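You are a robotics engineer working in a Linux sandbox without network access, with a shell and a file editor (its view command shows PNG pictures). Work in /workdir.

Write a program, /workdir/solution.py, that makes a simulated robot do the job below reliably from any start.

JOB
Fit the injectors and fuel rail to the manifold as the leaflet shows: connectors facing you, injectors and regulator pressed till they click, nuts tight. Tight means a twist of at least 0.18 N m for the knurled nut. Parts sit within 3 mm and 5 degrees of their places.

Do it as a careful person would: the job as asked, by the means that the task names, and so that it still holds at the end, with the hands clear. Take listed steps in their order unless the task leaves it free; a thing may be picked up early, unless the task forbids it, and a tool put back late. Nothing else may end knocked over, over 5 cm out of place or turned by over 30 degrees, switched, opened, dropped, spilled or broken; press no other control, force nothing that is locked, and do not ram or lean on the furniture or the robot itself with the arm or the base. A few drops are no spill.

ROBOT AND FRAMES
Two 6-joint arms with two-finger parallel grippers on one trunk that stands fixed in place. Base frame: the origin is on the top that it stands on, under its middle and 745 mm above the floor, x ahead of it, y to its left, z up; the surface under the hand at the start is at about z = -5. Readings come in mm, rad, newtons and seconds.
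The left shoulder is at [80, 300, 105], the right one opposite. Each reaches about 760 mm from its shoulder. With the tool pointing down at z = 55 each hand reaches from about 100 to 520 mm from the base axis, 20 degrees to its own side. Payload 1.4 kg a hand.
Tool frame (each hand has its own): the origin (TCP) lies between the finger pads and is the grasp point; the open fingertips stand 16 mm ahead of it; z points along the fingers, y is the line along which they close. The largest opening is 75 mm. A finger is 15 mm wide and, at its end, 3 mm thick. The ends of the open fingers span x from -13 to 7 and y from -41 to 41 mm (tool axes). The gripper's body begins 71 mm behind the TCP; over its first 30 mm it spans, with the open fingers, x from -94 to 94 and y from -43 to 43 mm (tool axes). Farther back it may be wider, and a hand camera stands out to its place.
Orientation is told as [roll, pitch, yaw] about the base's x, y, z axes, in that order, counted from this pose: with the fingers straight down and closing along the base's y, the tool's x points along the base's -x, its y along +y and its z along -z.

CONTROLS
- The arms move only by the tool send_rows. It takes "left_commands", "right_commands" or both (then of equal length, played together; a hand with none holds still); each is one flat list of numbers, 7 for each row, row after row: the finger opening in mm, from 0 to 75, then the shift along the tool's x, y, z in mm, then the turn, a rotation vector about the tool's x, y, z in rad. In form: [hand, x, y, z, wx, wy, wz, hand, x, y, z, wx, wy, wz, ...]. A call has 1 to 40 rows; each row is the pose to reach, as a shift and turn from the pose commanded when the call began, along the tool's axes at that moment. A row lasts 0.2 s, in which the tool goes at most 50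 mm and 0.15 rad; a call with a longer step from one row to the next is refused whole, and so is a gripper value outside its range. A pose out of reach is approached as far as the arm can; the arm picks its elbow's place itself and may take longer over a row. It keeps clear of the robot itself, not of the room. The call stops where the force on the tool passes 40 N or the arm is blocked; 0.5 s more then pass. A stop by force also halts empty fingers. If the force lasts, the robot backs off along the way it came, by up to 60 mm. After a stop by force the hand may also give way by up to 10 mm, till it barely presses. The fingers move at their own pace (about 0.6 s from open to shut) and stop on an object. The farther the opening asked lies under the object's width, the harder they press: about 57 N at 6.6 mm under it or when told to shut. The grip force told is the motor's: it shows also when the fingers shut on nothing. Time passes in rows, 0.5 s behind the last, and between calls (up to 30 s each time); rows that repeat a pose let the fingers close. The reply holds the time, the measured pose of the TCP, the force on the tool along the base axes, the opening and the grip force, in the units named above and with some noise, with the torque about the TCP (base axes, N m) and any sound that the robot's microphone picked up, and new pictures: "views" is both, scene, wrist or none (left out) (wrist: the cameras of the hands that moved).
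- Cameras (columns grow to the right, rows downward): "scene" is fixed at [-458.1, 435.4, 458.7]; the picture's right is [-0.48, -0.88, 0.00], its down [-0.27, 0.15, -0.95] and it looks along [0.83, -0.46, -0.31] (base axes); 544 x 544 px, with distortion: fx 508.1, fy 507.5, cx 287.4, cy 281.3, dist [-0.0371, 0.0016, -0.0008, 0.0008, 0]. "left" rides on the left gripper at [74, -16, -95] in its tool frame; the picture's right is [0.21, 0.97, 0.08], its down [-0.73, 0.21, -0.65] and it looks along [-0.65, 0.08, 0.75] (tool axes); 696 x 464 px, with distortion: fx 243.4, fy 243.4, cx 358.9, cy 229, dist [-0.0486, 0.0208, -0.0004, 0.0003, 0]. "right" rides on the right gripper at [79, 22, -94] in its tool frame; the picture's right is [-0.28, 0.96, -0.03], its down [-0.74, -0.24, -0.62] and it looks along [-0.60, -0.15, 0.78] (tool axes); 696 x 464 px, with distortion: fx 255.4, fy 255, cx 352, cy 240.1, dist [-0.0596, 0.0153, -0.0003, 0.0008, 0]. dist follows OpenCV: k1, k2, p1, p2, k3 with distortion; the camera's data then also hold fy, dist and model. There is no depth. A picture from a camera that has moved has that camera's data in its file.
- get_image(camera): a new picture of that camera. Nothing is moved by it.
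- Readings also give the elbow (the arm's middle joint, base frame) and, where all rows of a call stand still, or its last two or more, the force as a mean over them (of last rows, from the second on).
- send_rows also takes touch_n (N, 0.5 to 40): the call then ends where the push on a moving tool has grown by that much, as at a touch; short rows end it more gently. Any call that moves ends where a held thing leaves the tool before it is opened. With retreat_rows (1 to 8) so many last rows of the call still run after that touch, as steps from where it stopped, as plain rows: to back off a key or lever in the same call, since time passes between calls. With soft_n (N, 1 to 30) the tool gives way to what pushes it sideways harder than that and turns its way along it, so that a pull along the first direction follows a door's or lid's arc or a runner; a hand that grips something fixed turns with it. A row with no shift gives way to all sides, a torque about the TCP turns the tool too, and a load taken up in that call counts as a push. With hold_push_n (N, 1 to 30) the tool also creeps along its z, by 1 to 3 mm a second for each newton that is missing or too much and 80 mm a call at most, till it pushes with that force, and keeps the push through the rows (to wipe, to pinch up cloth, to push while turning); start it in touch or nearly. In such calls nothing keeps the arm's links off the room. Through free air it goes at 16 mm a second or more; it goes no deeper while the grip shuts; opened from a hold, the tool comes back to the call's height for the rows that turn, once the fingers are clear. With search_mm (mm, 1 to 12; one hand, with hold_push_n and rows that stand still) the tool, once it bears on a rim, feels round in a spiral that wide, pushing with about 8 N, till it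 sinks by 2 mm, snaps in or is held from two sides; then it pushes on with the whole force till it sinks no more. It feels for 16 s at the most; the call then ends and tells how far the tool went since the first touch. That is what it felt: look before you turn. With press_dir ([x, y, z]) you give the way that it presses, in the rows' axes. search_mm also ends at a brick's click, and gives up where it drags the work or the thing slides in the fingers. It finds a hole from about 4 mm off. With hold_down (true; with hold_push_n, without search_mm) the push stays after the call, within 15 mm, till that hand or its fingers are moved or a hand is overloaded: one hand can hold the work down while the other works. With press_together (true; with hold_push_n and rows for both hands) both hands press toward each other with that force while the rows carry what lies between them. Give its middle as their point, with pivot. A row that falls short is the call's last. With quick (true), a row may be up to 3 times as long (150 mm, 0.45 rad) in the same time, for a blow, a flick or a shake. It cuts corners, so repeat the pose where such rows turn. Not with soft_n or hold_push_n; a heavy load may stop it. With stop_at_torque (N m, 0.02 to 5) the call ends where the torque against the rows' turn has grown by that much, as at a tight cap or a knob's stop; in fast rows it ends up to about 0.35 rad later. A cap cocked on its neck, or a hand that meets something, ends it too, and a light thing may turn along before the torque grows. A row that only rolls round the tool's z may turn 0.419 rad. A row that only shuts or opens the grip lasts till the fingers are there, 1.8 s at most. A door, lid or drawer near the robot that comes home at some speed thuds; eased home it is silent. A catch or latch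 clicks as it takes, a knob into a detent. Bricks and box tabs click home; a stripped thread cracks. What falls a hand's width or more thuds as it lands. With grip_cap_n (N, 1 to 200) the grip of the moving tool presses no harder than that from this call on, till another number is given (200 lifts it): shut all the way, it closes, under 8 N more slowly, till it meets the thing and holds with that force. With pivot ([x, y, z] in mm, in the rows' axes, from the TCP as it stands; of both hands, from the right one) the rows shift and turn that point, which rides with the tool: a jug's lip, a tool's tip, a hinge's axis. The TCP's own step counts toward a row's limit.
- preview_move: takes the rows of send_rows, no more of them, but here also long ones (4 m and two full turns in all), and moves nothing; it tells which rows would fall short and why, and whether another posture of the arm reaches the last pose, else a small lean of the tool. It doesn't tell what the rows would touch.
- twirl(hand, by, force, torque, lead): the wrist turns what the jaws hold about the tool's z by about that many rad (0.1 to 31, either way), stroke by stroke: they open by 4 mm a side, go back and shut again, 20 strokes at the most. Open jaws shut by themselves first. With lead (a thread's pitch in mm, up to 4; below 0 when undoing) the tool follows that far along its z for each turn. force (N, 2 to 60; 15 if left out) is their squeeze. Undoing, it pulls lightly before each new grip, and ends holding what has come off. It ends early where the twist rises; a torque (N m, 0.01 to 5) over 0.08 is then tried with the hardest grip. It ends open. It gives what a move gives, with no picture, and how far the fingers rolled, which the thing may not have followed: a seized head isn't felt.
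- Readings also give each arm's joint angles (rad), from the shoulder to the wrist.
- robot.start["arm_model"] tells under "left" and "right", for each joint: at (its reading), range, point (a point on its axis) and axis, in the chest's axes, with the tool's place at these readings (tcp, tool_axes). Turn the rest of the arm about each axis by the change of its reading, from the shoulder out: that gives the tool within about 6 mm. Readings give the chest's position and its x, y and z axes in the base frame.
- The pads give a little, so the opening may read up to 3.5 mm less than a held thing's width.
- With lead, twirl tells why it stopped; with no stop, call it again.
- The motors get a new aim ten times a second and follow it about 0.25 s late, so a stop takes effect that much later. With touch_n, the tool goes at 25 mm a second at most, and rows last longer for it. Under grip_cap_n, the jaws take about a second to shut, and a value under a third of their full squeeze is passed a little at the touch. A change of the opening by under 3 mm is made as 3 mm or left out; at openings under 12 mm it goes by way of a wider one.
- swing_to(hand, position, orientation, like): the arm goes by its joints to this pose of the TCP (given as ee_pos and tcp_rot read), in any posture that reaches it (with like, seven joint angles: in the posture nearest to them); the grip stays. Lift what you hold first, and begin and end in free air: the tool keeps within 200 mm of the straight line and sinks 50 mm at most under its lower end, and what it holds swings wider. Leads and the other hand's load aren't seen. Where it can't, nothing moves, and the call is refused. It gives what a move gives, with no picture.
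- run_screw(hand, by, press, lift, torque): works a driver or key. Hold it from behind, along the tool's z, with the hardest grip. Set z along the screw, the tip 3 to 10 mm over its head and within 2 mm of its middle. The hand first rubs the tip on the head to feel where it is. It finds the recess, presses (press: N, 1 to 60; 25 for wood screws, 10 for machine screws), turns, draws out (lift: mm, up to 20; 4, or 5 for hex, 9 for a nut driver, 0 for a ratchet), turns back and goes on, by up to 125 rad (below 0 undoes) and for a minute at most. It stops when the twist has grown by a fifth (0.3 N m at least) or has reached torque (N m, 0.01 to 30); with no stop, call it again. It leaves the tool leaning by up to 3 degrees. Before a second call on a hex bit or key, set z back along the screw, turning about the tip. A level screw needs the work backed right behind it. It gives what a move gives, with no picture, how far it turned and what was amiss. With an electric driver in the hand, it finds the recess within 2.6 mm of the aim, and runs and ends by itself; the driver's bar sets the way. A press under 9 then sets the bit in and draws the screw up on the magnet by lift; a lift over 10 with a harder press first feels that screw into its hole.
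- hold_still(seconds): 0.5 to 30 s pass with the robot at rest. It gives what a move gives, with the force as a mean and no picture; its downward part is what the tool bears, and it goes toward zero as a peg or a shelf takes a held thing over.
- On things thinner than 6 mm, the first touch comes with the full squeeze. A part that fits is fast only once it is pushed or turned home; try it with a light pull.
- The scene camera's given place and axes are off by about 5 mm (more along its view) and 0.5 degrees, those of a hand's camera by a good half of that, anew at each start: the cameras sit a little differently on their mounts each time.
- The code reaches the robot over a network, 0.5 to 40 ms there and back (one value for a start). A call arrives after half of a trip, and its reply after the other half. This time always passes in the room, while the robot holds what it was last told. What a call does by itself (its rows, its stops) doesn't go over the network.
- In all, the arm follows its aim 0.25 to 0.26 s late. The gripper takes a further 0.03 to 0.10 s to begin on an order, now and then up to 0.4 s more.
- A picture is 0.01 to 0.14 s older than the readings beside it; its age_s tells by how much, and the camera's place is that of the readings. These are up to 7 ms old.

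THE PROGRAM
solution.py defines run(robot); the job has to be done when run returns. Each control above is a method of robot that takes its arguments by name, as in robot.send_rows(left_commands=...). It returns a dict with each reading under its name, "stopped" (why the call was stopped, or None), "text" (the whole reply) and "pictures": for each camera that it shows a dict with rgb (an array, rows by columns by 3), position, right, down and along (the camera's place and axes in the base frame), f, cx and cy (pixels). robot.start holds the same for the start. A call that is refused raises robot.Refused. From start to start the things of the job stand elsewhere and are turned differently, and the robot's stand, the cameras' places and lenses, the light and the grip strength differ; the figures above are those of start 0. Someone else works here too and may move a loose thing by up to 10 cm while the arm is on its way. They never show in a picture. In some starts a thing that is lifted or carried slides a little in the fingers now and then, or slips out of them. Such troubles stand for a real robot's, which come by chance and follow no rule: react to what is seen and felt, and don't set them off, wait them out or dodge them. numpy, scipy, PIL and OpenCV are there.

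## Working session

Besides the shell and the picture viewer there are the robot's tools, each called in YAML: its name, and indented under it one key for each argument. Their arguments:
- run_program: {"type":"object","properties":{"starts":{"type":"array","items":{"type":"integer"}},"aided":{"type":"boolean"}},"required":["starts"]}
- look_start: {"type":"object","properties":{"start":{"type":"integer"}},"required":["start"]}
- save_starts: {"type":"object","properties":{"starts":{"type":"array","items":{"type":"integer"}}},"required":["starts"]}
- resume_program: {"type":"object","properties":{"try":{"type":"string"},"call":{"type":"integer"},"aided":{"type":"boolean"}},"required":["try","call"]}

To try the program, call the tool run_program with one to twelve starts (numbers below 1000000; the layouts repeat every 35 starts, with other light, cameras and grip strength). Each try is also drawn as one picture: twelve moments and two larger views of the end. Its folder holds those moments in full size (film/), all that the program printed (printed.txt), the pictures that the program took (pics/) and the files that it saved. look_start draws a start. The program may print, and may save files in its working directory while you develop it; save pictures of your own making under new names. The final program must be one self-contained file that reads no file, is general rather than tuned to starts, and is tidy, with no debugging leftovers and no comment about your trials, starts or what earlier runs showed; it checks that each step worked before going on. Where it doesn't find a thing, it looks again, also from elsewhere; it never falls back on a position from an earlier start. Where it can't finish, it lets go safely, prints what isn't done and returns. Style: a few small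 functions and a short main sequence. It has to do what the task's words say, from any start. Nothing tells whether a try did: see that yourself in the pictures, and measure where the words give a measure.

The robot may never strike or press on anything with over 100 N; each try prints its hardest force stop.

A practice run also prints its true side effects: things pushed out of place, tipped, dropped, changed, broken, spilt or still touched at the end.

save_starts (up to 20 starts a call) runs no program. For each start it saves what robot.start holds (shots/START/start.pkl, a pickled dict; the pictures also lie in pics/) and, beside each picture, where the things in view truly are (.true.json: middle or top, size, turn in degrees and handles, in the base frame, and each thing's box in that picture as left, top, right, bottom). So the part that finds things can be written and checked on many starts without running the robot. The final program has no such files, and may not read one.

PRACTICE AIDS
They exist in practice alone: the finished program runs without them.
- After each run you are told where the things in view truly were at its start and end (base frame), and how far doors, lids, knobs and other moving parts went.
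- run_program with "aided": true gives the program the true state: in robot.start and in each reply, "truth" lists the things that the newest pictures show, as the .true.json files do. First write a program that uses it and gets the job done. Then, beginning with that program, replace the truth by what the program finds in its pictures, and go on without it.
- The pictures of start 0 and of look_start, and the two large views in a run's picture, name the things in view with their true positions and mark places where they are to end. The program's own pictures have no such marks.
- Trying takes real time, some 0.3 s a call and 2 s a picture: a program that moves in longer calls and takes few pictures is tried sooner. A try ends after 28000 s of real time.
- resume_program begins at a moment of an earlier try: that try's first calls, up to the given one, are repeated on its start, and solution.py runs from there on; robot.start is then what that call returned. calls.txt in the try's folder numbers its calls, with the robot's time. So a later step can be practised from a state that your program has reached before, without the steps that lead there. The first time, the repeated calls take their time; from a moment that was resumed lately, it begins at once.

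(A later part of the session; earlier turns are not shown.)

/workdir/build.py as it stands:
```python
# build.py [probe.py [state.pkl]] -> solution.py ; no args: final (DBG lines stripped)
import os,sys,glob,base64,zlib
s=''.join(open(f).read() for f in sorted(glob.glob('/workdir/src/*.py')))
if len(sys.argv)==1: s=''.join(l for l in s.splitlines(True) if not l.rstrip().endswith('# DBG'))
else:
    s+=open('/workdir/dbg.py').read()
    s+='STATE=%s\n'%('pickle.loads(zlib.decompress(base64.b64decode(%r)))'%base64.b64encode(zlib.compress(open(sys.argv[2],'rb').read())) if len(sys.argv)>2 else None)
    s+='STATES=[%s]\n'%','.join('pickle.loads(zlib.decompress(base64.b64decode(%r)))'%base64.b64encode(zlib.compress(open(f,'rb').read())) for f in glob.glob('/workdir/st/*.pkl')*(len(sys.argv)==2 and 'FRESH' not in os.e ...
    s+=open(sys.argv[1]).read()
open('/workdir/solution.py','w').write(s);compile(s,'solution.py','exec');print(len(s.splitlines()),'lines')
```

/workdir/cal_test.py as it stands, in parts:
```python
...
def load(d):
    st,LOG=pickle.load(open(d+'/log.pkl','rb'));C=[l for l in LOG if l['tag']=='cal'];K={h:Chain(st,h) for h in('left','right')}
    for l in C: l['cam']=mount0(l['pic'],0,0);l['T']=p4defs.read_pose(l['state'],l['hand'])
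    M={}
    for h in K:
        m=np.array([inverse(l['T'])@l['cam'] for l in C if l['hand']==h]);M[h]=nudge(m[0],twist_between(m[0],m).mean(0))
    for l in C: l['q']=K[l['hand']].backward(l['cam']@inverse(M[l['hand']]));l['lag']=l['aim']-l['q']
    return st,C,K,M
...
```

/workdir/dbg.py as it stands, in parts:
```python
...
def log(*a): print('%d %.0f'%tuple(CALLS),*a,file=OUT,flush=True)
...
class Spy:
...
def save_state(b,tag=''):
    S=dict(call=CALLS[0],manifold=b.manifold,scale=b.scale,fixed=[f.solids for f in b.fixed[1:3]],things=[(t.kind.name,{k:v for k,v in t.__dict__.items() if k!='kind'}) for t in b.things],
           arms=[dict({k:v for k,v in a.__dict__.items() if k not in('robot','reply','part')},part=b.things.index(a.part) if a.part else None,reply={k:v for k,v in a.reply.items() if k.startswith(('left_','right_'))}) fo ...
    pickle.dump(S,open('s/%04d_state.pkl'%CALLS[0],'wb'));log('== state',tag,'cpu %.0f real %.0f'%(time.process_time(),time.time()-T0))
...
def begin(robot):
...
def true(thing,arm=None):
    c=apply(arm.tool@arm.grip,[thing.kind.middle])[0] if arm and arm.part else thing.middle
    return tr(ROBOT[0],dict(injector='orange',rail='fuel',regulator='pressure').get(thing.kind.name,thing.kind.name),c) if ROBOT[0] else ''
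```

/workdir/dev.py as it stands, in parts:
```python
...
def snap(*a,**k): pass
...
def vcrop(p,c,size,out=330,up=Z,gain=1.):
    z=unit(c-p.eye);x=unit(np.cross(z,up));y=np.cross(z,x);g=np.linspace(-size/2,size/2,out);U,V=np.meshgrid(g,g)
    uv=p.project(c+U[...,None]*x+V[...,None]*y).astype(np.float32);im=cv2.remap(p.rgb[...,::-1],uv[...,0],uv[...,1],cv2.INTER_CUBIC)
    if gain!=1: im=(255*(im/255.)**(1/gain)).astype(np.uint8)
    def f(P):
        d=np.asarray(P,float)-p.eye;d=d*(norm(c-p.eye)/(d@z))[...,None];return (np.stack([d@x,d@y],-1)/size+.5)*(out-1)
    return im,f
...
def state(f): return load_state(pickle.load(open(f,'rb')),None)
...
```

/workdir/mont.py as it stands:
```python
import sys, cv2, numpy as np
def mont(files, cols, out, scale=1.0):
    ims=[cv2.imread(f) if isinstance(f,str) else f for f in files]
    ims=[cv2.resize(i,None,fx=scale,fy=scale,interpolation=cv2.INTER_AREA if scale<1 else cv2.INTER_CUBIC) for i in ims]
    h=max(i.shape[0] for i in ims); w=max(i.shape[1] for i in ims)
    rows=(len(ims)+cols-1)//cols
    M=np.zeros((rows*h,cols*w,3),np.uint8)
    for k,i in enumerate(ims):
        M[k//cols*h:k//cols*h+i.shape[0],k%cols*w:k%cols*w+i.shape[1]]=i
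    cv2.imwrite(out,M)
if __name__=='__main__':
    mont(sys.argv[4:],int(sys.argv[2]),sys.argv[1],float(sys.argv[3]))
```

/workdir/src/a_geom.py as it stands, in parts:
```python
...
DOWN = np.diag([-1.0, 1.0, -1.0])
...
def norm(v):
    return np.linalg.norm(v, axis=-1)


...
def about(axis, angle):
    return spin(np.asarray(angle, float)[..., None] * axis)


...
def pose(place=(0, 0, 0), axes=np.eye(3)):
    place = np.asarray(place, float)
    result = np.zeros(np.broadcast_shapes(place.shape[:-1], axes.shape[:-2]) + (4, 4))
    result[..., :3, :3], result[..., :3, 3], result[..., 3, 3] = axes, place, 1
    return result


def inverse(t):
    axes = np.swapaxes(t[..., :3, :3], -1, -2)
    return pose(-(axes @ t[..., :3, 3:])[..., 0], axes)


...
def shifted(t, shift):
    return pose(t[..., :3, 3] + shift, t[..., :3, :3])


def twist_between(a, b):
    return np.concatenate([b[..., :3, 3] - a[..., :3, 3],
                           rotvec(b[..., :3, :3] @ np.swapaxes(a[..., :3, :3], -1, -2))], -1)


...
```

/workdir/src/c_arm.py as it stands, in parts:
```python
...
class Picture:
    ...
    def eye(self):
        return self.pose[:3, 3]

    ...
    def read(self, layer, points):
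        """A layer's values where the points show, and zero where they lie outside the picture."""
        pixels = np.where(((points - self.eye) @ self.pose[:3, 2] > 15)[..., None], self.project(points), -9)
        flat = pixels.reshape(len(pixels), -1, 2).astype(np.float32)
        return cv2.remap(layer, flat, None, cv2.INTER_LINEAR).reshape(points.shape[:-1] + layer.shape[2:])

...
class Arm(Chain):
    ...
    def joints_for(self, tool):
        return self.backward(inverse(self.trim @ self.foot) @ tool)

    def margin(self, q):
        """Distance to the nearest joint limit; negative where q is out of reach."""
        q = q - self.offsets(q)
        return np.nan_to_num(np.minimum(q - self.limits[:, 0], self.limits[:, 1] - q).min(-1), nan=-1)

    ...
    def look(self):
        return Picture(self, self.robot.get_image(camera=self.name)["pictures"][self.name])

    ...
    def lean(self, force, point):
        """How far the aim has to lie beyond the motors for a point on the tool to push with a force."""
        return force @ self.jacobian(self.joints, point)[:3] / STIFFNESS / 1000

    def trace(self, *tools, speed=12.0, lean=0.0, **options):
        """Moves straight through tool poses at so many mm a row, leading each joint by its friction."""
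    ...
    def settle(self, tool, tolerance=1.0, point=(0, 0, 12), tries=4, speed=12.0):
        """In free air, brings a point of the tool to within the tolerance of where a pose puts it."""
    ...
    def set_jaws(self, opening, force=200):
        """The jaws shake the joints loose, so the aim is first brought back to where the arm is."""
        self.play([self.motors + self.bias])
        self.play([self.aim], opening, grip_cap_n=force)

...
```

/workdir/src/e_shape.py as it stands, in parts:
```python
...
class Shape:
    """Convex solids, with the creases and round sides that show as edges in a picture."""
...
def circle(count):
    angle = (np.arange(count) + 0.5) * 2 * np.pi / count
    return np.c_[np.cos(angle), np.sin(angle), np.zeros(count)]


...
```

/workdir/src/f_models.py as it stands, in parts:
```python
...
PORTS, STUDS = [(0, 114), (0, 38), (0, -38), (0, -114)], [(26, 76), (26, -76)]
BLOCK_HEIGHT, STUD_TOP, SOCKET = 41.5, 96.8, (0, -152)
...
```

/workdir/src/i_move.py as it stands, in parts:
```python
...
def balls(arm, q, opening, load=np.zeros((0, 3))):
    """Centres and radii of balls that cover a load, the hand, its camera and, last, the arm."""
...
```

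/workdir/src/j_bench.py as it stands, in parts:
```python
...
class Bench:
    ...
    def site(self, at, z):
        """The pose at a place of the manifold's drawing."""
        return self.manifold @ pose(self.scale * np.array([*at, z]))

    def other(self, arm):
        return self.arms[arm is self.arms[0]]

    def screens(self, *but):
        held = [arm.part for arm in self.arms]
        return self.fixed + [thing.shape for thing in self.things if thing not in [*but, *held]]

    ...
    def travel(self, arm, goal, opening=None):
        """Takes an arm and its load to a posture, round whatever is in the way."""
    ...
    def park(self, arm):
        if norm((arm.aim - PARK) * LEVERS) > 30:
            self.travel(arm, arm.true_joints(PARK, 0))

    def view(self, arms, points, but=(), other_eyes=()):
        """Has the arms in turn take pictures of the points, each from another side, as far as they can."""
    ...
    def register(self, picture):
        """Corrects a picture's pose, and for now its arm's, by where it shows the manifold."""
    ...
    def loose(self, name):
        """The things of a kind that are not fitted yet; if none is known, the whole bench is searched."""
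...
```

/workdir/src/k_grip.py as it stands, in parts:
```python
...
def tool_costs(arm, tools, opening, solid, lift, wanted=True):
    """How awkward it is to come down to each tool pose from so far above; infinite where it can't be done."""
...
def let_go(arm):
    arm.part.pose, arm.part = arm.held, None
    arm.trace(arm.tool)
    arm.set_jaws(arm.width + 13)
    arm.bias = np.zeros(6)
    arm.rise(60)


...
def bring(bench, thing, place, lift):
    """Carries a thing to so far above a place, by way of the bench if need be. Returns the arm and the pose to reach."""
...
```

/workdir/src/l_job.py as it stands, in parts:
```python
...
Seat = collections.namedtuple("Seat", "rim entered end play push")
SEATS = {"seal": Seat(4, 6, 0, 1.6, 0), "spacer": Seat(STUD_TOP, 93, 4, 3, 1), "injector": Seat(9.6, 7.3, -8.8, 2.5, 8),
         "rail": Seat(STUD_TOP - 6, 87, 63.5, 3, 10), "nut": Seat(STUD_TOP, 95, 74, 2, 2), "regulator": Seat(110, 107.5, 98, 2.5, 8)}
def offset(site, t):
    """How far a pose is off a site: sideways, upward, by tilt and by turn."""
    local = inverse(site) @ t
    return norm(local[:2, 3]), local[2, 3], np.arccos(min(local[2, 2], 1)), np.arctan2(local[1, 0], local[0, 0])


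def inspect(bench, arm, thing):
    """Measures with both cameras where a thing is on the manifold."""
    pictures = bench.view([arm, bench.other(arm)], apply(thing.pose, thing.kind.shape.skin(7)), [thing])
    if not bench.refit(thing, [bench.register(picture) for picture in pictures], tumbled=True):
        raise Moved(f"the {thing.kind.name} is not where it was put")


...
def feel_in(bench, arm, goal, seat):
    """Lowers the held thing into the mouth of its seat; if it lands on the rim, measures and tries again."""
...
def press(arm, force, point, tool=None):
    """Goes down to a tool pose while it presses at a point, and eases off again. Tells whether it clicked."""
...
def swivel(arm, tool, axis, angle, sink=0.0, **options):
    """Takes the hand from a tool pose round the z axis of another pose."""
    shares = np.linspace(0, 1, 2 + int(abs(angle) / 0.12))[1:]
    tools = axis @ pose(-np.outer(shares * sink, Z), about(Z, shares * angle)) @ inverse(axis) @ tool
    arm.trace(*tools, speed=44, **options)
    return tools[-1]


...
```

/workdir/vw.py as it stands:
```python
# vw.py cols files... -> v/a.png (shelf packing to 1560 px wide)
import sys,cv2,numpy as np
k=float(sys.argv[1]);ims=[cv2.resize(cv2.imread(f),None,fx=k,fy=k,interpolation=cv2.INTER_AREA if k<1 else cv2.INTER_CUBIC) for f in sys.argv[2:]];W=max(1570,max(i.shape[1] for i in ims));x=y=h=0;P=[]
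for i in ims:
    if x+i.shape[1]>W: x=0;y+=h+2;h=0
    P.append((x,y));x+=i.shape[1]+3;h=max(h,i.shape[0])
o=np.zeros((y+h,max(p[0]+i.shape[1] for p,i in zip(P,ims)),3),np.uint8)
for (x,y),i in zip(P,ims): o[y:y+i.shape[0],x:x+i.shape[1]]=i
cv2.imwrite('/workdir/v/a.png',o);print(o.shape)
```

View /workdir/v/a.png

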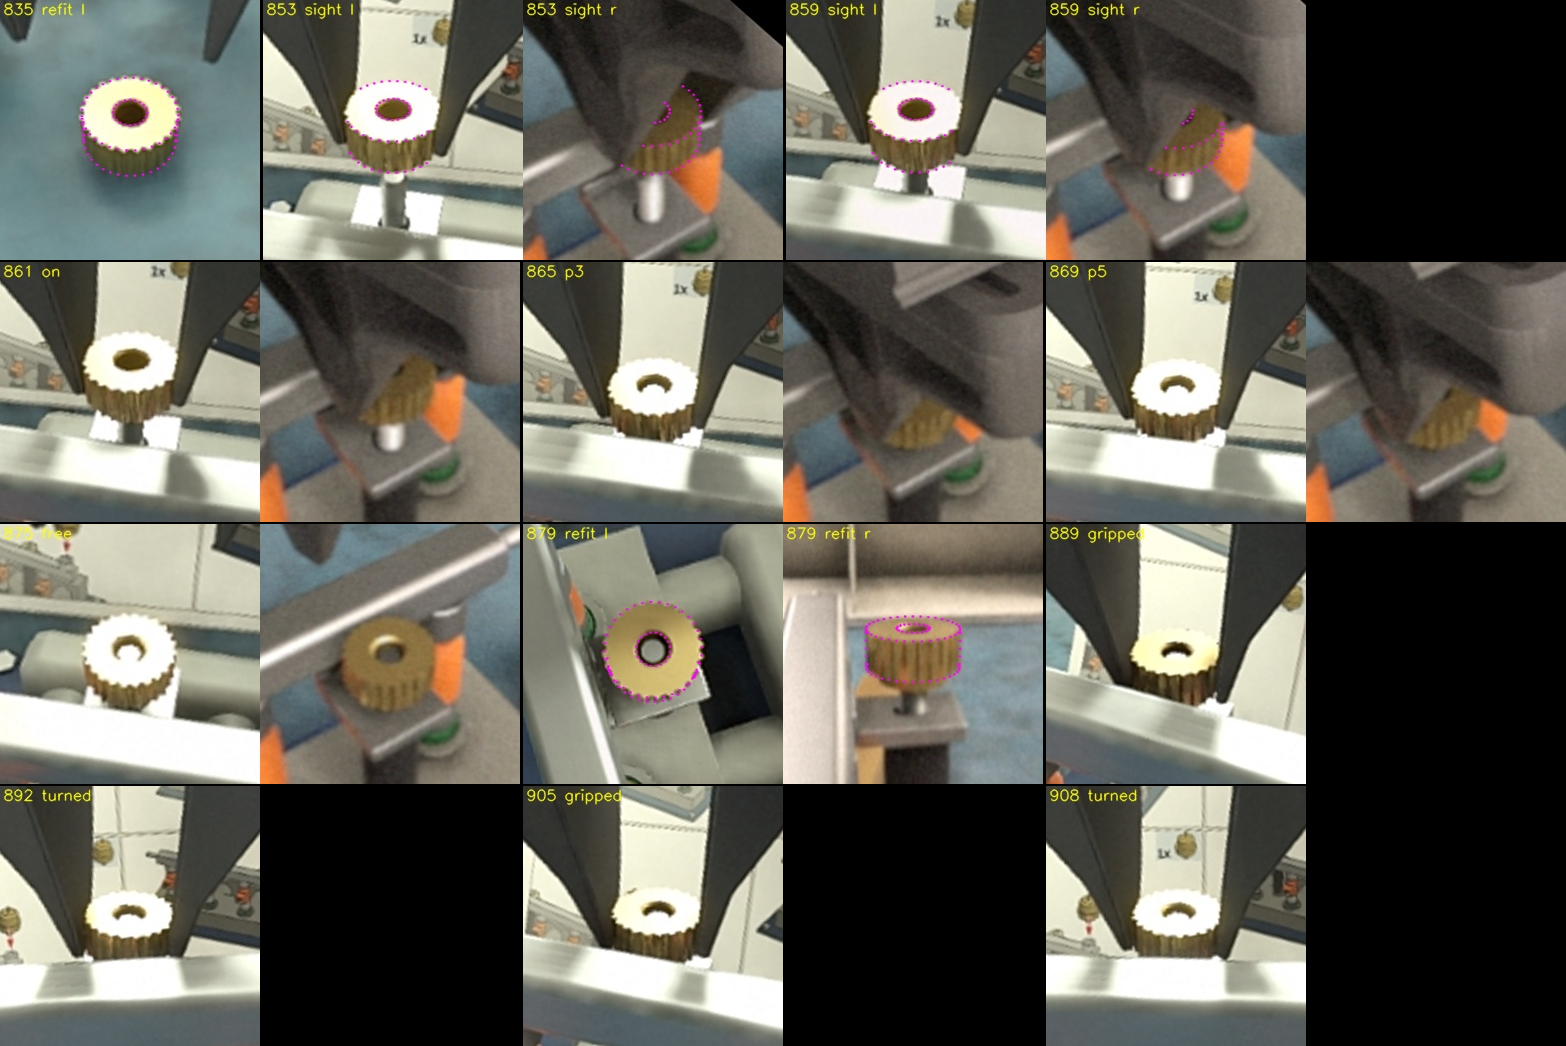

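```bash
cd /workdir && ls runs | tail -12; ls runs/028_start3 runs/028_start3/s | head -60; tail -5 runs/028_start3/calls.txt; N=70 ./lg 028_start3 '.' | tail -60
```

```text
023_start13
023_start3
023_start4
024_start4
025_start13
025_start3
025_start4
026_start13
026_start3
026_start4
027_start3
028_start3
runs/028_start3:
calls.txt
film
film.png
out.txt
pics
prev.pkl
printed.txt
s
solution.py

runs/028_start3/s:
0817_refit.jpg
0817_refit.pkl
0835_refit.jpg
0835_refit.pkl
0853_sight.jpg
0853_sight.pkl
0853_state.pkl
0859_sight.jpg
0859_sight.pkl
0861_on.jpg
0861_state.pkl
0865_p3.jpg
0869_p5.jpg
0875_free.jpg
0879_refit.jpg
0879_refit.pkl
0879_state.pkl
0889_gripped.jpg
0892_turned.jpg
0905_gripped.jpg
0908_turned.jpg
0921_gripped.jpg
0924_turned.jpg
0931_refit.jpg
0931_refit.pkl
0931_state.pkl
927 1045.3 s send_rows
928 1048.8 s send_rows
929 1048.8 s get_image
930 1054.9 s send_rows
931 1054.9 s get_image
831 952 plan nut [256.35 5.29 8.65] direct 0.75 left hold 0 pitch -15 [417.97 63.03 111.29]
831 952 travel right 2 [-0.29 -0.6 1.9 1.31 1.59 -0.01]
832 957 travel left 1 [0.98 0.28 1.78 0.86 1.67 0.44]
835 961 refit nut 0.70 1.21 [0.57 -0.84 0. -0.01 -0.17 0.11]
839 964 settle left 4 [1.53 -0.84 1.9 ] [0.75 0.35 -0.88 -5.51 -0.17 -0.59]
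842 967 settle left 3 [0.43 0.28 0.03] [-3.02 2.52 -1.33 -7.85 1.03 -1.41]
844 969 grip nut width 23.5 of 24.6 22.4 off [-0.44 -0.03 0.07]
845 970 travel left 2 [0.58 0.65 0.79 1.48 1.68 0.46]
849 975 settle left 3 [-0.01 0.56 -0.87] [-1.84 -1.45 5.44 -9.27 0.24 -2.05]
849 975 travel right 1 [0.31 0.92 0.72 1.41 0.81 1.75]
852 980 register left 0.47 [1.44 -0.72 0.33 3.31 3.5 0.24]
853 980 register right 0.31 [0.74 -0.33 0.72 1.29 -0.38 2.67]
853 980 sight nut 0.51 1 [-0.14 0.03 -0.17 0.2 -0.18 -0.05]
853 980 == state over nut cpu 14 real 71
856 982 settle left 3 [-0.22 0.1 0.45] [0.85 -5.41 3.97 -7.85 1.51 -0.32]
858 984 register left 0.44 [0.63 0.56 -0.59 -1.56 2.45 0.52]
859 984 register right 0.31 [0.14 0.06 0.05 -0.52 0.49 1.06]
859 984 sight nut 0.52 1 [0.4 0.51 -1.04 -0.16 0.51 0.03]
859 984 feel [-0.22 0.1 3.95] -> [-0.52 -1.47 -2.76] seen [-0.54 -0.37 -2.46] [1.7 -0.2 0.4] [([419 63 132] tilt 0 yaw 67 [125 139])]
861 984 on [-0.54 -0.37 19.49] [1.7 -0.2 0.4] [0.03 0 0] [([419 63 132] tilt 0 yaw 67 [125 139])]
861 984 == state on cpu 14 real 78
862 987 press 3 [0.9 0.96 -1.43] [1.3 -1.1 3.6] False
865 989 p3 [0.32 0.43 10.25] [0.4 -1.8 -0.1] [0.09 0.02 -0.02] [([420 63 123] tilt 0 yaw 67 [116 130])]
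866 992 press 5 [0.47 1.25 7.59] [1.5 -0.9 8.7] False
869 993 p5 [0.66 0.06 10.1 ] [-1.4 0.5 -1.5] [0.19 0.07 -0.01] [([420 63 123] tilt 0 yaw 67 [116 130])]
875 997 free [-2.4 2.3 -2.7] [-0.02 -0.02 -0.01] [([420 63 123] tilt 0 yaw 67 [116 130])]
875 997 travel left 1 [0.36 0.76 0.6 1.5 1.46 1.09]
877 1001 travel right 2 [0.44 0.44 1.26 0.84 1.27 -0.22]
879 1006 register left 0.46 [1.49 -0.15 0.92 -0.89 0.85 2.14]
879 1006 register right 0.38 [0.65 -0.02 -1.78 2.4 2.46 0.18]
879 1006 refit nut 0.50 0.86 [-0.43 0.58 -0.9 1.58 1.42 -0.01]
879 1006 (np.float64(0.6802638273131449) np.float64(9.201994832319784) np.float64(0.025187236840446808) np.float64(0.002284842949157551))
879 1006 == state free cpu 16 real 103
879 1006 reach nut 10.74 left hold 0 pitch -22 turn -30
879 1006 travel right 1 [-0.29 -0.6 1.9 1.31 1.59 -0.01]
880 1010 travel left 1 [0.63 0.53 0.96 1.38 1.84 0.74]
882 1012 register left 0.51 [1.8 -0.31 -1.42 4.29 2.13 -2.78]
883 1013 settle left 1 [-0.7 0.85 -0.27] [0. 0. 0. 0. 0. 0.]
885 1015 settle left 2 [-0.81 -0.37 -1.47] [-2.41 -5.57 6.45 -9.63 -0.75 -1.4 ]
889 1017 gripped [-0.4 -0.3 0.2] [0.04 0 -0.03] [([420 63 123] tilt 0 yaw 67 [116 130])]
892 1018 turned [0.9 -1.3 4.5] [-0.06 0.09 0.05] [([420 63 123] tilt 0 yaw 37 [116 130])]
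895 1021 reach nut 10.50 left hold 0 pitch -22 turn -15
895 1021 travel left 1 [0.62 0.5 1. 1.33 1.79 0.61]
897 1023 register left 0.51 [1.82 -1.14 -0.52 3.86 6.95 -2.87]
899 1025 settle left 2 [-0.99 0.35 -0.9 ] [-1.19 -5.64 6.86 -5.32 0.72 -1.21]
901 1027 settle left 2 [-1.7 -0.36 0.31] [-3.31 0.49 -1.51 -3.91 -0.06 -2.72]
905 1029 gripped [-0.9 0.9 -0.8] [-0.05 0.07 0.02] [([420 63 123] tilt 0 yaw 37 [116 130])]
908 1030 turned [-0.5 0 4.2] [-0.24 -0.02 0.02] [([420 63 123] tilt 0 yaw 23 [115 130])]
911 1033 reach nut 10.47 left hold 0 pitch -22 turn -30
911 1033 travel left 1 [0.62 0.52 0.97 1.37 1.84 0.75]
913 1035 register left 0.50 [1.26 -1.13 -0.75 6.34 10.37 -4.29]
916 1038 settle left 3 [-0.6 -0.38 -0.55] [-2.27 -1.86 0.31 -5.42 1.04 0.55]
917 1039 settle left 1 [0.25 -0.78 0.16] [-2.27 -1.86 0.31 -5.42 1.04 0.55]
921 1041 gripped [0.2 -0.1 0.1] [0.05 0.02 0.02] [([420 63 123] tilt 0 yaw 23 [115 130])]
924 1042 turned [-0.5 0.4 3.2] [0 0.03 0.04] [([420 63 123] tilt 0 yaw -7 [115 130])]
927 1045 travel left 1 [0.51 0.53 0.94 1.15 1.33 -0.95]
929 1049 travel right 2 [0.79 -0.07 2.32 -0.31 1.21 -1.76]
931 1055 register left 0.53 [0.39 0.67 0.74 1.58 -1.64 0.32]
931 1055 register right 0.40 [0.62 -0.03 -0.35 -0.38 1.98 -0.51]
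931 1055 refit nut 0.51 0.87 [0.34 -0.75 0.2 -0.52 -0.24 0.03]
```

```bash
cd /workdir && cat > p13.py <<'E'
def widest_stroke(bench, arm, nut, opening):
    yaws, pitches = np.radians(np.arange(-180, 180, 2.5)), np.radians(np.arange(-35, 15, 2.5))[:, None]
    tools = nut.pose @ pose(9.5 * bench.scale * Z, about(Z, yaws) @ about(Y, pitches) @ DOWN) @ pose([-0.5, 0, -16])
    runs = np.isfinite(tool_costs(arm, tools, opening, sum(bench.screens(nut), Shape()), 4)) * np.radians(2.5)
    for k in range(1, len(yaws)):
        runs[:, k] += runs[:, k - 1] * (runs[:, k] > 0)
    best = np.unravel_index((np.minimum(runs, 2.2) - 0.3 * abs(pitches)).argmax(), runs.shape)
    return min(runs[best], 2.2) - np.radians(2.5), arm, tools[best]
def run(robot):
    robot=Spy(robot)
    try:
        b=begin(robot);site=b.site(STUDS[0],74);th=min(b.loose('nut'),key=lambda t:norm(t.middle-site[:3,3]));op=25.6*b.scale+6;force=8;LEAD=1.5
        for rnd in range(7):
            h=offset(site,th.pose)[1];th.pose=shifted(site,max(h-2.5,0)*Z)
            angle,arm,tool=max((widest_stroke(b,a,th,op) for a in b.arms),key=lambda w:w[0]);tool=shifted(tool,(h-max(h-2.5,0))*Z)
            log('stroke',h,np.degrees(angle),arm.name,np.degrees(np.arccos(-tool[2,2])))
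            mid=site@pose(axes=about(Z,-angle/2))@inverse(site)@tool
            hov=shifted(mid,30*Z)@pose(axes=about(Y,np.linspace(0,-.5,11)));hov=hov[np.argmax(arm.margin(arm.joints_for(hov))>.03)]
            b.park(b.other(arm));b.travel(arm,arm.joints_for(hov),op+3);b.register(arm.look())
            arm.settle(shifted(mid,4*Z)@pose(-6*Z),1.5);arm.settle(mid,1.2,tries=2,speed=5);done=0;at=mid;back=angle/2
            while done<2.5/LEAD*6.28:
                arm.opening=op;swivel(arm,at,site,back);m=twist_between(tool,arm.tool);y0=true(th)
                arm.set_jaws(0,force);w=arm.width
                at=swivel(arm,tool,site,-angle,lean=arm.lean(-2*Z,site[:3,3]));m2=twist_between(at,arm.tool);tq=arm.reply[arm.name+'_torque'];F=arm.reply[arm.name+'_ft_force'];ff=arm.reply[arm.name+'_finger_force']
                arm.look();log('  s',m[:3],w,ff,m2[:3],'%.3f'%m2[5],F,tq,true(th))
                arm.set_jaws(op);done+=angle;back=angle
                if tq[2]>.17:
                    if force==8: save_state(b,'snug')
                    force*=1.4
                    if force>90: break
                else: tool,at=[shifted(t,-LEAD*angle/6.28*Z) for t in(tool,at)]
            swivel(arm,at,site,angle/2);arm.trace(shifted(mid,4*Z)@pose(-6*Z),hov);inspect(b,arm,th);log('inspect',offset(site,th.pose),done);save_state(b,'round')
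            if force>90: break
    except Exception: log(traceback.format_exc()[-600:])
E
python3 build.py p13.py runs/028_start3/s/0931_state.pkl
python3 - <<'E'
import pickle,collections,re
R=pickle.load(open('/workdir/runs/028_start3/prev.pkl','rb'))
c=collections.Counter(re.sub(r'[-\d.]+','#',t)[:230] for _,t in R)
for k,v in c.most_common(8): print(v,k)
E
```

```text
1711 lines
166 every row is in reach
16 left hand would fall short: row # (row #: joint # at its end (# is at the shoulder); short by # mm and # rad; another posture of the arm reaches the last pose)
3 left hand would fall short: row #, # (row #: the arm would meet the robot's body; short by # mm and # rad; no clear posture reaches the last pose from here; it does with the tool turned by [#, #, #] rad about the base axes)
2 left hand would fall short: row # (row #: the arm would meet the robot's body; short by # mm and # rad; no clear posture reaches the last pose from here; it does with the tool turned by [#, #, #] rad about the base axes)
2 left hand would fall short: row #, #, # (row #: the arm would meet the robot's body; short by # mm and # rad; another posture of the arm reaches the last pose)
2 left hand would fall short: row #, #, # (row #: the arm would meet the robot's body; short by # mm and # rad; no clear posture reaches the last pose from here; it does with the tool turned by [#, #, #] rad about the base axes)
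2 left hand would fall short: row #, # (row #: joint # at its end (# is at the shoulder); short by # mm and # rad; another posture of the arm reaches the last pose)
2 left hand would fall short: row # (row #: the arm would meet the robot's body; short by # mm and # rad; another posture of the arm reaches the last pose)
```

resume_program:
  try: "028_start3"
  call: 931
  aided: true

```text
start 3: the program ran to its end; ended at 1186 s after 91 calls; force stops 0; side effects: none; picture: runs/029_start3/film.png
truly, at the start (base frame, mm): injector seal middle [496.0, 181.0, 0.0], turned 42.0 degrees; injector seal middle [313.0, 237.0, 0.0], turned 61.0 degrees; injector seal middle [155.0, 363.0, 0.0], turned 7.0 degrees; injector seal middle [568.0, 234.0, 0.0], turned 5.0 degrees; fuel rail middle [297.0, -23.0, 19.0], turned -118.0 degrees; rail spacer middle [181.0, -243.0, 26.0], turned 171.0 degrees; rail spacer middle [335.0, -210.0, 26.0], turned -171.0 degrees; orange injector middle [410.0, 450.0, 4.0], turned 41.0 degrees; orange injector middle [268.0, 318.0, 4.0], turned -71.0 degrees; orange injector middle [324.0, 208.0, 4.0], turned -84.0 degrees; orange injector middle [615.0, 360.0, 4.0], turned 136.0 degrees; knurled nut middle [427.0, -317.0, 2.0], turned 8.0 degrees; knurled nut middle [156.0, -186.0, 2.0], turned -130.0 degrees; injector stand middle [432.0, 246.0, 14.0], turned -107.0 degrees; leaflet middle [640.0, -39.0, 134.0], turned -93.0 degrees
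truly, at the end (base frame, mm): injector seal middle [399.0, 102.0, 40.0], turned 9.0 degrees; injector seal middle [391.0, 29.0, 40.0], turned -175.0 degrees; injector seal middle [375.0, -116.0, 40.0], turned -141.0 degrees; injector seal middle [383.0, -43.0, 40.0], turned 108.0 degrees; fuel rail middle [399.0, -12.0, 119.0], turned -96.0 degrees; rail spacer middle [403.0, -83.0, 71.0], turned -157.0 degrees; rail spacer middle [420.0, 62.0, 71.0], turned -117.0 degrees; orange injector middle [367.0, -115.0, 68.0], turned -96.0 degrees; orange injector middle [384.0, 30.0, 68.0], turned -97.0 degrees; orange injector middle [392.0, 103.0, 68.0], turned -96.0 degrees; orange injector middle [376.0, -43.0, 68.0], turned -98.0 degrees; knurled nut middle [294.0, -49.0, 2.0], turned 31.0 degrees; knurled nut middle [156.0, -186.0, 2.0], turned -130.0 degrees; pressure regulator middle [171.0, -42.0, 13.0], turned -85.0 degrees; leaflet middle [640.0, -39.0, 134.0], turned -93.0 degrees; injector stand middle [432.0, 246.0, 14.0], turned -107.0 degrees
```

```bash
cd /workdir && N=70 ./lg 029_start3 '.' | tail -60
```

```text
931 0 stroke 9.397247189216614 54.99999999999998 left 12.589949352853006
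931 0 travel right 1 [-0.29 -0.6 1.9 1.31 1.59 -0.01]
932 1066 travel left 1 [0.58 0.65 0.77 1.49 1.68 0.46]
934 1070 register left 0.50 [1.47 -0.94 0.65 3.25 6.6 0.14]
938 1073 settle left 4 [-0.68 0.4 -0.34] [-4.45 -6.96 1.99 0.31 7.08 -2.74]
939 1074 settle left 1 [-0.4 -0.77 -0.38] [-4.45 -6.96 1.99 0.31 7.08 -2.74]
944 1081 s [0.89 -0.05 0.28] 7 42.7 [0.17 -1.31 0.53] 0.034 [0.4 -0.7 0.1] [0.08 0.04 0.29] [([294 -49 2] tilt 180 yaw 31 [-5 9])]
946 1083 == state snug cpu 5 real 102
951 1090 s [0.69 -1.03 0.1 ] 7 19.7 [-0.06 -1.39 1.71] 0.019 [2.3 -1.2 2.9] [0.04 0 0.12] [([294 -49 2] tilt 180 yaw 31 [-5 9])]
958 1100 s [1.15 0.26 -0.03] 7.2 11.3 [0.77 -1.11 0.64] 0.007 [0.8 -2.3 3] [0.04 0.02 0.1] [([294 -49 2] tilt 180 yaw 31 [-5 9])]
965 1109 s [2.19 -1.03 0.37] 7 33.6 [1.55 -1.84 -1.91] 0.028 [1.7 -1 0.7] [0 0.01 0.23] [([294 -49 2] tilt 180 yaw 31 [-5 9])]
972 1118 s [-0.15 -0.75 0.36] 7.2 17.3 [-0.35 -0.45 0.68] 0.014 [0.5 0.5 -0.7] [0.04 0.03 0.1] [([294 -49 2] tilt 180 yaw 31 [-5 9])]
979 1127 s [0.9 0.16 0.55] 7.2 13.2 [0.19 -1.38 1.35] 0.010 [0 0 1.8] [0.02 -0.03 0.11] [([294 -49 2] tilt 180 yaw 31 [-5 9])]
986 1136 s [1.02 0.46 0.21] 7 35.4 [0.67 -1.39 -0.2 ] 0.031 [1.8 -2.3 -0.2] [0.08 0.02 0.23] [([294 -49 2] tilt 180 yaw 31 [-5 9])]
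993 1146 s [0.12 0.13 0.53] 7 23.4 [0.19 -1.22 -0.68] 0.018 [1.7 -0.8 0.3] [0.02 0.02 0.15] [([294 -49 2] tilt 180 yaw 31 [-5 9])]
1000 1155 s [1.38 -1.02 -0.41] 7.2 23.4 [0.45 -2.16 -0.45] 0.022 [1.7 0.4 0.9] [0.06 0.04 0.18] [([294 -49 2] tilt 180 yaw 31 [-5 9])]
1007 1164 s [1.23 -0.56 0.26] 7 28.8 [1.07 -0.98 0.87] 0.027 [1.6 -2.4 0.3] [0.07 0 0.2] [([294 -49 2] tilt 180 yaw 31 [-5 9])]
1014 1173 s [1.64 -0.07 -0.19] 7 52.4 [2.07 -1.55 3.45] 0.046 [2.5 -1.7 3.2] [-0.02 0.08 0.36] [([294 -49 2] tilt 180 yaw 31 [-5 9])]
1018 1177 travel left 1 [0.39 0.73 0.64 1.4 1.14 0.2 ]
1020 1180 travel right 2 [0.61 -0.02 2.11 0.09 0.83 -1.8 ]
1022 1186 register left 0.55 [0.99 -0.49 -0.26 3.1 3.34 -0.88]
1022 1186 register right 0.36 [1.17 0.44 -0.59 -1.56 2.96 0.44]
1022 1186 refit nut 0.18 0.03 [-3.32 1.66 1.72 -5.62 10.08 0.97]
1022 1186 Traceback (most recent call last):
 File "solution.py" line 1709 in run
 swivel(armatsiteangle/2);arm.trace(shifted(mid4*Z)@pose(-6*Z)hov);inspect(barmth);log(inspectoffset(siteth.pose)done);save_state(bround)
 ~~~~~~~^^^^^^^^^^
 File "solution.py" line 1432 in inspect
 raise Moved(f"the {thing.kind.name} is not where it was put")
<run_path>.Moved: the nut is not where it was put
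```

```bash
cd /workdir && python3 - <<'E'
s=open('p13.py').read()
s=s.replace("th=min(b.loose('nut'),key=lambda t:norm(t.middle-site[:3,3]));op","""th=min(b.loose('nut'),key=lambda t:norm(t.middle-site[:3,3]));b.things.remove(th)
        for a in b.arms: b.park(a)
        c=np.array([294,-49,7.]);P=b.view([b.arms[1]]*4,c+20*circle(8));snap('up',b.kinds['nut'],pose(c-7*Z),P)
        cv2.imwrite('s/up.jpg',np.hstack([vcrop(p,c,60,330,gain=1.1)[0] for p in P]))
        th=b.loose('nut')[0];SEATS['nut']=Seat(STUD_TOP,95.5,74,1.5,2);arm,goal=bring(b,th,site,(STUD_TOP-74)*b.scale+18);feel_in(b,arm,goal,SEATS['nut']);press(arm,2,goal[:3,3],shifted(goal,9*Z)@inverse(arm.grip));let_go(arm);inspect(b,arm,th)
        op""")
open('p13.py','w').write(s)
E
python3 build.py p13.py runs/028_start3/s/0931_state.pkl
cat > a2.py <<'E'
from dev import *
import re
b=state('runs/028_start3/s/0931_state.pkl');a=b.arms[0]
R=pickle.load(open('runs/028_start3/prev.pkl','rb'))
q=np.array([r[0] for r in R]);bad=np.array(['body' in r[1] for r in R]);ok=np.array(['every' in r[1] for r in R])
a.foot=np.eye(4);a.trim=np.eye(4)
C,r=balls(a,q,30)
d=norm(C[...,:2])-r
for k in np.argsort(d.min(1)):
    if bad[k] or d[k].min()<62 and ok[k]:
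        j=d[k].argmin();print('BAD' if bad[k] else 'ok ','%.0f'%d[k,j],j-len(r),C[k,j].round(),q[k],re.findall(r'short by ([\d.]+) mm',R[k][1]))
E
python3 a2.py | head -50
```

```text
1716 lines
ok  33 -7 [ 41.  33. 186.] [1.39 0.02 1.78 0.99 2.02 0.73] []
ok  34 -7 [ 31.  44. 249.] [ 1.47 -0.09  1.61  1.11  2.11  0.71] []
ok  34 -6 [ 34.  66. 253.] [ 1.68 -0.45  2.62  0.08  2.37 -0.29] []
ok  35 -3 [ 74.  41. 336.] [ 1.52  0.5   1.33  1.35  2.11 -0.75] []
ok  36 -251 [  7.  40. 142.] [ 1.94 -0.56  2.97 -0.28  2.3  -1.21] []
ok  36 -7 [ 50. -24. 171.] [1.33 0.27 1.57 1.42 2.06 1.33] []
ok  37 -3 [ 87.   8. 235.] [ 1.48  0.75  1.66  1.36  2.18 -0.17] []
ok  37 -251 [ 23.  35. 165.] [ 1.89 -0.67  2.81  0.02  2.5  -1.67] []
ok  39 -7 [ 48.  34. 251.] [1.11 0.02 1.92 1.05 1.16 0.96] []
ok  42 -251 [  7.  47. 194.] [ 1.75 -0.82  2.87 -0.02  1.85 -1.3 ] []
BAD 43 -251 [ -3.  48. 168.] [ 2.15 -0.43  2.48  0.85  2.22 -0.24] ['111.0']
ok  47 -6 [ 76.  42. 125.] [ 1.51  0.23  2.81 -0.81  2.62  1.79] []
ok  47 -7 [ 49. -46. 232.] [1.3  0.17 1.5  1.47 1.92 1.52] []
ok  49 -279 [ 42.  29. 107.] [ 1.58 -0.74  2.93 -0.33  1.77  0.26] []
ok  50 -251 [ 35.  43. 136.] [ 1.93 -0.6   2.94 -0.21  2.7  -1.75] []
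ok  50 -251 [ 16.  53. 252.] [ 1.85 -0.75  2.36  0.72  2.26 -1.56] []
ok  52 -7 [-38.  61. 125.] [ 1.61 -0.61  2.76  0.48  1.92  1.9 ] []
ok  52 -7 [ 70. -17. 116.] [ 1.35 -0.33  2.67  0.17  2.19  1.9 ] []
BAD 53 -272 [ 47.  34. 104.] [ 1.72 -0.5   2.93 -0.14  2.3  -0.19] ['69.0']
ok  53 -6 [ -1.  93. 260.] [ 1.86 -0.44  2.28  1.32  2.23  1.17] []
ok  55 -7 [ 72.  19. 122.] [ 1.09 -0.35  2.68 -0.04  1.73  1.33] []
ok  55 -6 [ 88.  37. 269.] [ 1.47 -0.36  2.41  0.44  2.43 -0.57] []
ok  56 -7 [ 43.  62. 341.] [ 1.12 -0.8   2.38  0.55  1.42  1.93] []
ok  56 -7 [  8.  75. 203.] [1.34 0.01 1.84 1.5  1.88 1.13] []
ok  57 -471 [ 50.  27. 132.] [ 1.12 -0.74  2.6   0.42  1.08  0.8 ] []
ok  57 -219 [ 59.  21. 194.] [ 1.44 -0.02  2.36  0.24  2.09 -0.71] []
ok  60 -3 [ 97.  53. 316.] [1.42 0.47 1.56 1.46 2.14 0.05] []
ok  61 -6 [ 45.  90. 261.] [ 1.64 -0.6   2.64  0.27  2.32 -0.71] []
ok  61 -462 [ 55. -27. 118.] [ 1.25  0.04  1.97  0.7   0.75 -0.73] []
ok  61 -3 [111.  10. 246.] [ 1.4   0.73  1.59  1.39  2.21 -0.84] []
BAD 61 -454 [  7.  66. 166.] [ 1.92 -0.94  2.99 -0.13  2.28 -0.49] ['60.0']
ok  62 -7 [ 47.  67. 171.] [ 1.22 -0.45  2.44 -0.15  1.13  0.47] []
BAD 94 -5 [ 98.  92. 131.] [ 1.39  0.3   2.62  1.15  2.33 -1.48] ['34.0']
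BAD 99 -930 [53. 84. 87.] [ 1.22 -0.95  2.67  0.88  0.92 -1.69] ['52.0']
BAD 114 -5 [116. 101. 188.] [ 1.3   0.04  2.57  1.25  2.66 -1.95] ['20.0']
BAD 115 -6 [ 21. 153. 187.] [ 1.83 -0.72  2.7   1.18  2.6   1.13] ['7.0']
BAD 116 -272 [ 11. 120. 238.] [ 2.08 -0.94  2.39  1.18  2.16  0.52] ['78.0']
BAD 131 -6 [111. 131.  47.] [ 1.28  0.1   2.91  0.36  2.66 -1.56] ['4.0']
BAD 132 -5 [159.  66. 119.] [ 1.17  0.46  2.44  1.24  2.52 -1.38] ['31.0']
BAD 134 -251 [ 35. 135. 117.] [ 1.3  -0.85  2.7   0.97  1.5  -1.88] ['46.0']
BAD 137 -5 [162.  73. 122.] [ 1.15  0.43  2.46  1.29  1.97 -0.94] ['11.0']
BAD 160 -6 [146. 137. 285.] [ 1.09 -0.73  2.48  0.82  2.15  0.28] ['10.0']
BAD 175 -6 [169. 133. 132.] [ 0.99 -0.16  2.56  1.28  2.39  1.52] ['3.0']
BAD 197 -5 [180. 154. 168.] [0.88 0.06 2.67 1.35 2.68 1.66] ['27.0']
```

resume_program:
  try: "028_start3"
  call: 931
  aided: true

```text
start 3: the program ran to its end; ended at 2082 s after 825 calls; force stops 0; side effects: none; picture: runs/030_start3/film.png
truly, at the start (base frame, mm): injector seal middle [496.0, 181.0, 0.0], turned 42.0 degrees; injector seal middle [313.0, 237.0, 0.0], turned 61.0 degrees; injector seal middle [155.0, 363.0, 0.0], turned 7.0 degrees; injector seal middle [568.0, 234.0, 0.0], turned 5.0 degrees; fuel rail middle [297.0, -23.0, 19.0], turned -118.0 degrees; rail spacer middle [181.0, -243.0, 26.0], turned 171.0 degrees; rail spacer middle [335.0, -210.0, 26.0], turned -171.0 degrees; orange injector middle [410.0, 450.0, 4.0], turned 41.0 degrees; orange injector middle [268.0, 318.0, 4.0], turned -71.0 degrees; orange injector middle [324.0, 208.0, 4.0], turned -84.0 degrees; orange injector middle [615.0, 360.0, 4.0], turned 136.0 degrees; knurled nut middle [427.0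, -317.0, 2.0], turned 8.0 degrees; knurled nut middle [156.0, -186.0, 2.0], turned -130.0 degrees; injector stand middle [432.0, 246.0, 14.0], turned -107.0 degrees; leaflet middle [640.0, -39.0, 134.0], turned -93.0 degrees
truly, at the end (base frame, mm): injector seal middle [399.0, 102.0, 40.0], turned 9.0 degrees; injector seal middle [391.0, 29.0, 40.0], turned -175.0 degrees; injector seal middle [375.0, -116.0, 40.0], turned -141.0 degrees; injector seal middle [383.0, -43.0, 40.0], turned 108.0 degrees; fuel rail middle [399.0, -12.0, 119.0], turned -96.0 degrees; rail spacer middle [403.0, -83.0, 71.0], turned -157.0 degrees; orange injector middle [368.0, -115.0, 68.0], turned -96.0 degrees; orange injector middle [384.0, 30.0, 68.0], turned -97.0 degrees; orange injector middle [392.0, 103.0, 68.0], turned -96.0 degrees; orange injector middle [376.0, -43.0, 68.0], turned -98.0 degrees; knurled nut middle [294.0, -49.0, 2.0], turned 31.0 degrees; knurled nut middle [420.0, 63.0, 115.0], turned -19.0 degrees; leaflet middle [640.0, -39.0, 134.0], turned -93.0 degrees; regulator stand middle [258.0, -217.0, 4.0], turned -55.0 degrees; injector stand middle [432.0, 246.0, 14.0], turned -107.0 degrees
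```

```bash
cd /workdir && N=300 ./lg 030_start3 'stroke|inspect|!!|MISH|Trace|Err|snug' ; N=300 ./lg 030_start3 ' s ' | awk 'NR%6==1'; python3 vw.py 1 runs/030_start3/s/up.jpg $(ls runs/030_start3/s/*refit.jpg | tail -3)
```

```text
978 1144 stroke 8.687352598158043 54.99999999999998 left 10.090172636678604
1071 1266 inspect (np.float64(0.5497811075762222) np.float64(8.449718861110796) np.float64(0.007868081746283374) np.float64(0.001285019305072194)) 10.559241974565689
1071 1266 stroke 8.449718861110796 54.99999999999998 left 10.090172636678604
1164 1389 inspect (np.float64(0.25760608267806817) np.float64(6.0104163089017675) np.float64(0.05451171682170111) np.float64(0.0010656093626117552)) 10.559241974565689
1164 1389 stroke 6.0104163089017675 44.99999999999998 left 10.10275768585397
1278 1530 inspect (np.float64(0.48343420293122874) np.float64(4.243610182625417) np.float64(0.014746612793801791) np.float64(-0.00033094255363541494)) 10.99557428756427
1278 1530 stroke 4.243610182625417 39.999999999999986 left 10.1087627779672
1399 1672 inspect (np.float64(1.035785450769239) np.float64(2.6249898739284276) np.float64(0.018555806672662288) np.float64(-0.0011313913125278645)) 10.471975511965974
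1399 1672 stroke 2.6249898739284276 39.999999999999986 left 10.1087627779672
1518 1812 inspect (np.float64(0.6412980201935019) np.float64(1.5236692232025604) np.float64(0.006070009704317213) np.float64(0.0001597364899477082)) 10.471975511965974
1518 1812 stroke 1.5236692232025604 39.999999999999986 left 10.1087627779672
1542 1845 == state snug cpu 23 real 558
1639 1953 inspect (np.float64(0.7148041793703465) np.float64(1.1014825694074517) np.float64(0.013272546454956666) np.float64(0.0010582721494432322)) 10.471975511965974
1639 1953 stroke 1.1014825694074517 39.999999999999986 left 10.1087627779672
1756 2082 inspect (np.float64(0.8801363134416177) np.float64(2.9616976330881073) np.float64(0.07969843441908372) np.float64(-0.0014368609441023049)) 10.471975511965974
993 1164 s [1.26 -0.83 1.2 ] 23.5 7.2 [0.72 -1.67 3.13] 0.003 [-2.4 1.3 -0.3] [-0.05 -0.02 0] [([420 63 123] tilt 0 yaw -108 [115 130])]
1035 1218 s [2.3 -0.59 -0.11] 24.1 6.8 [1.9 -1.11 2.86] 0.008 [-0.7 0.3 0] [-0.03 -0.01 0.06] [([420 63 122] tilt 0 yaw -57 [114 129])]
1093 1295 s [2.28 0.31 0.29] 23.8 6.6 [3.79 -3.13 1.2 ] 0.011 [0.7 -2 1] [0.03 -0.03 0.02] [([420 63 121] tilt 0 yaw -14 [113 128])]
1135 1348 s [2.65 -0.44 1.28] 24.4 7.2 [1.85 -4.33 1.15] 0.001 [-0.4 -0.5 0] [-0.04 0.04 0.04] [([420 63 120] tilt 0 yaw 29 [112 127])]
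1193 1426 s [0.13 -0.78 -0.58] 24.1 4.7 [-2.02 -0.14 -0.97] 0.003 [-1.2 1.1 1.6] [0.03 -0.02 0.04] [([420 63 119] tilt 0 yaw 106 [111 126])]
1235 1475 s [0.31 -1.74 0.62] 23.8 6.8 [-0.94 -1.06 -0.01] 0.007 [-0.6 0.4 0.4] [0 0.06 0.01] [([420 63 118] tilt 0 yaw -161 [110 125])]
1293 1550 s [0.06 0.01 0.44] 24.1 7.2 [-0.46 -0.67 0.18] 0.002 [-2.1 0.4 -0.3] [0.02 -0.02 0.02] [([420 63 117] tilt 0 yaw -52 [110 124])]
1335 1596 s [1.75 -0.2 0.17] 24.1 4.8 [-0.47 -1.45 0.16] 0.004 [-1.3 0.7 0] [0.02 0 0.03] [([420 63 116] tilt 0 yaw 109 [109 123])]
1377 1644 s [1.82 -0.41 0.16] 24.1 5.8 [-0.87 -1.43 0. ] 0.002 [0 -0.5 0.8] [0.02 0.01 0.04] [([420 63 116] tilt 0 yaw -71 [108 123])]
1433 1712 s [1.06 -1.46 -0.2 ] 23.8 7 [0.03 -1.68 -0.26] 0.007 [1.3 0 0.1] [0.04 0 0.05] [([420 63 115] tilt 0 yaw 81 [108 122])]
1475 1760 s [0.37 -0.76 -1.05] 24.4 5 [-0.88 -1.74 -0.99] 0.003 [1.7 -1.6 5] [0.08 0.02 0.03] [([420 63 115] tilt 0 yaw -15 [107 122])]
1533 1834 s [0.73 -0.41 3.83] 6.7 6.2 [0.09 -2.46 6.14] 0.002 [-0.5 -0.2 0.8] [0.02 -0.01 0.06] [([420 63 115] tilt 0 yaw -17 [107 122])]
1575 1882 s [1.32 -0.38 2.22] 23.8 13.3 [-0.45 -1.53 3.22] 0.007 [-0.6 -0.4 1.6] [0.03 0.02 0.03] [([420 63 115] tilt 0 yaw -18 [107 122])]
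1617 1928 s [1.56 -1.3 2.65] 23.8 9.4 [-0.88 -1.49 2.99] 0.004 [-0.8 1 0.1] [0.01 -0.02 0.03] [([420 63 115] tilt 0 yaw -18 [107 122])]
1673 1992 s [2.53 -1.37 1.57] 23.8 11.2 [-0.55 -1.42 2.5 ] 0.003 [1.3 -0.4 5.6] [0 0.01 0] [([420 63 115] tilt 0 yaw -18 [107 122])]
1715 2036 s [0.81 -1.47 1.11] 24.1 10.8 [0.04 -1.47 2.08] 0.010 [0.3 -0.6 1.1] [0.05 0.02 0.07] [([420 63 115] tilt 0 yaw -18 [107 122])]
(592, 1320, 3)
```

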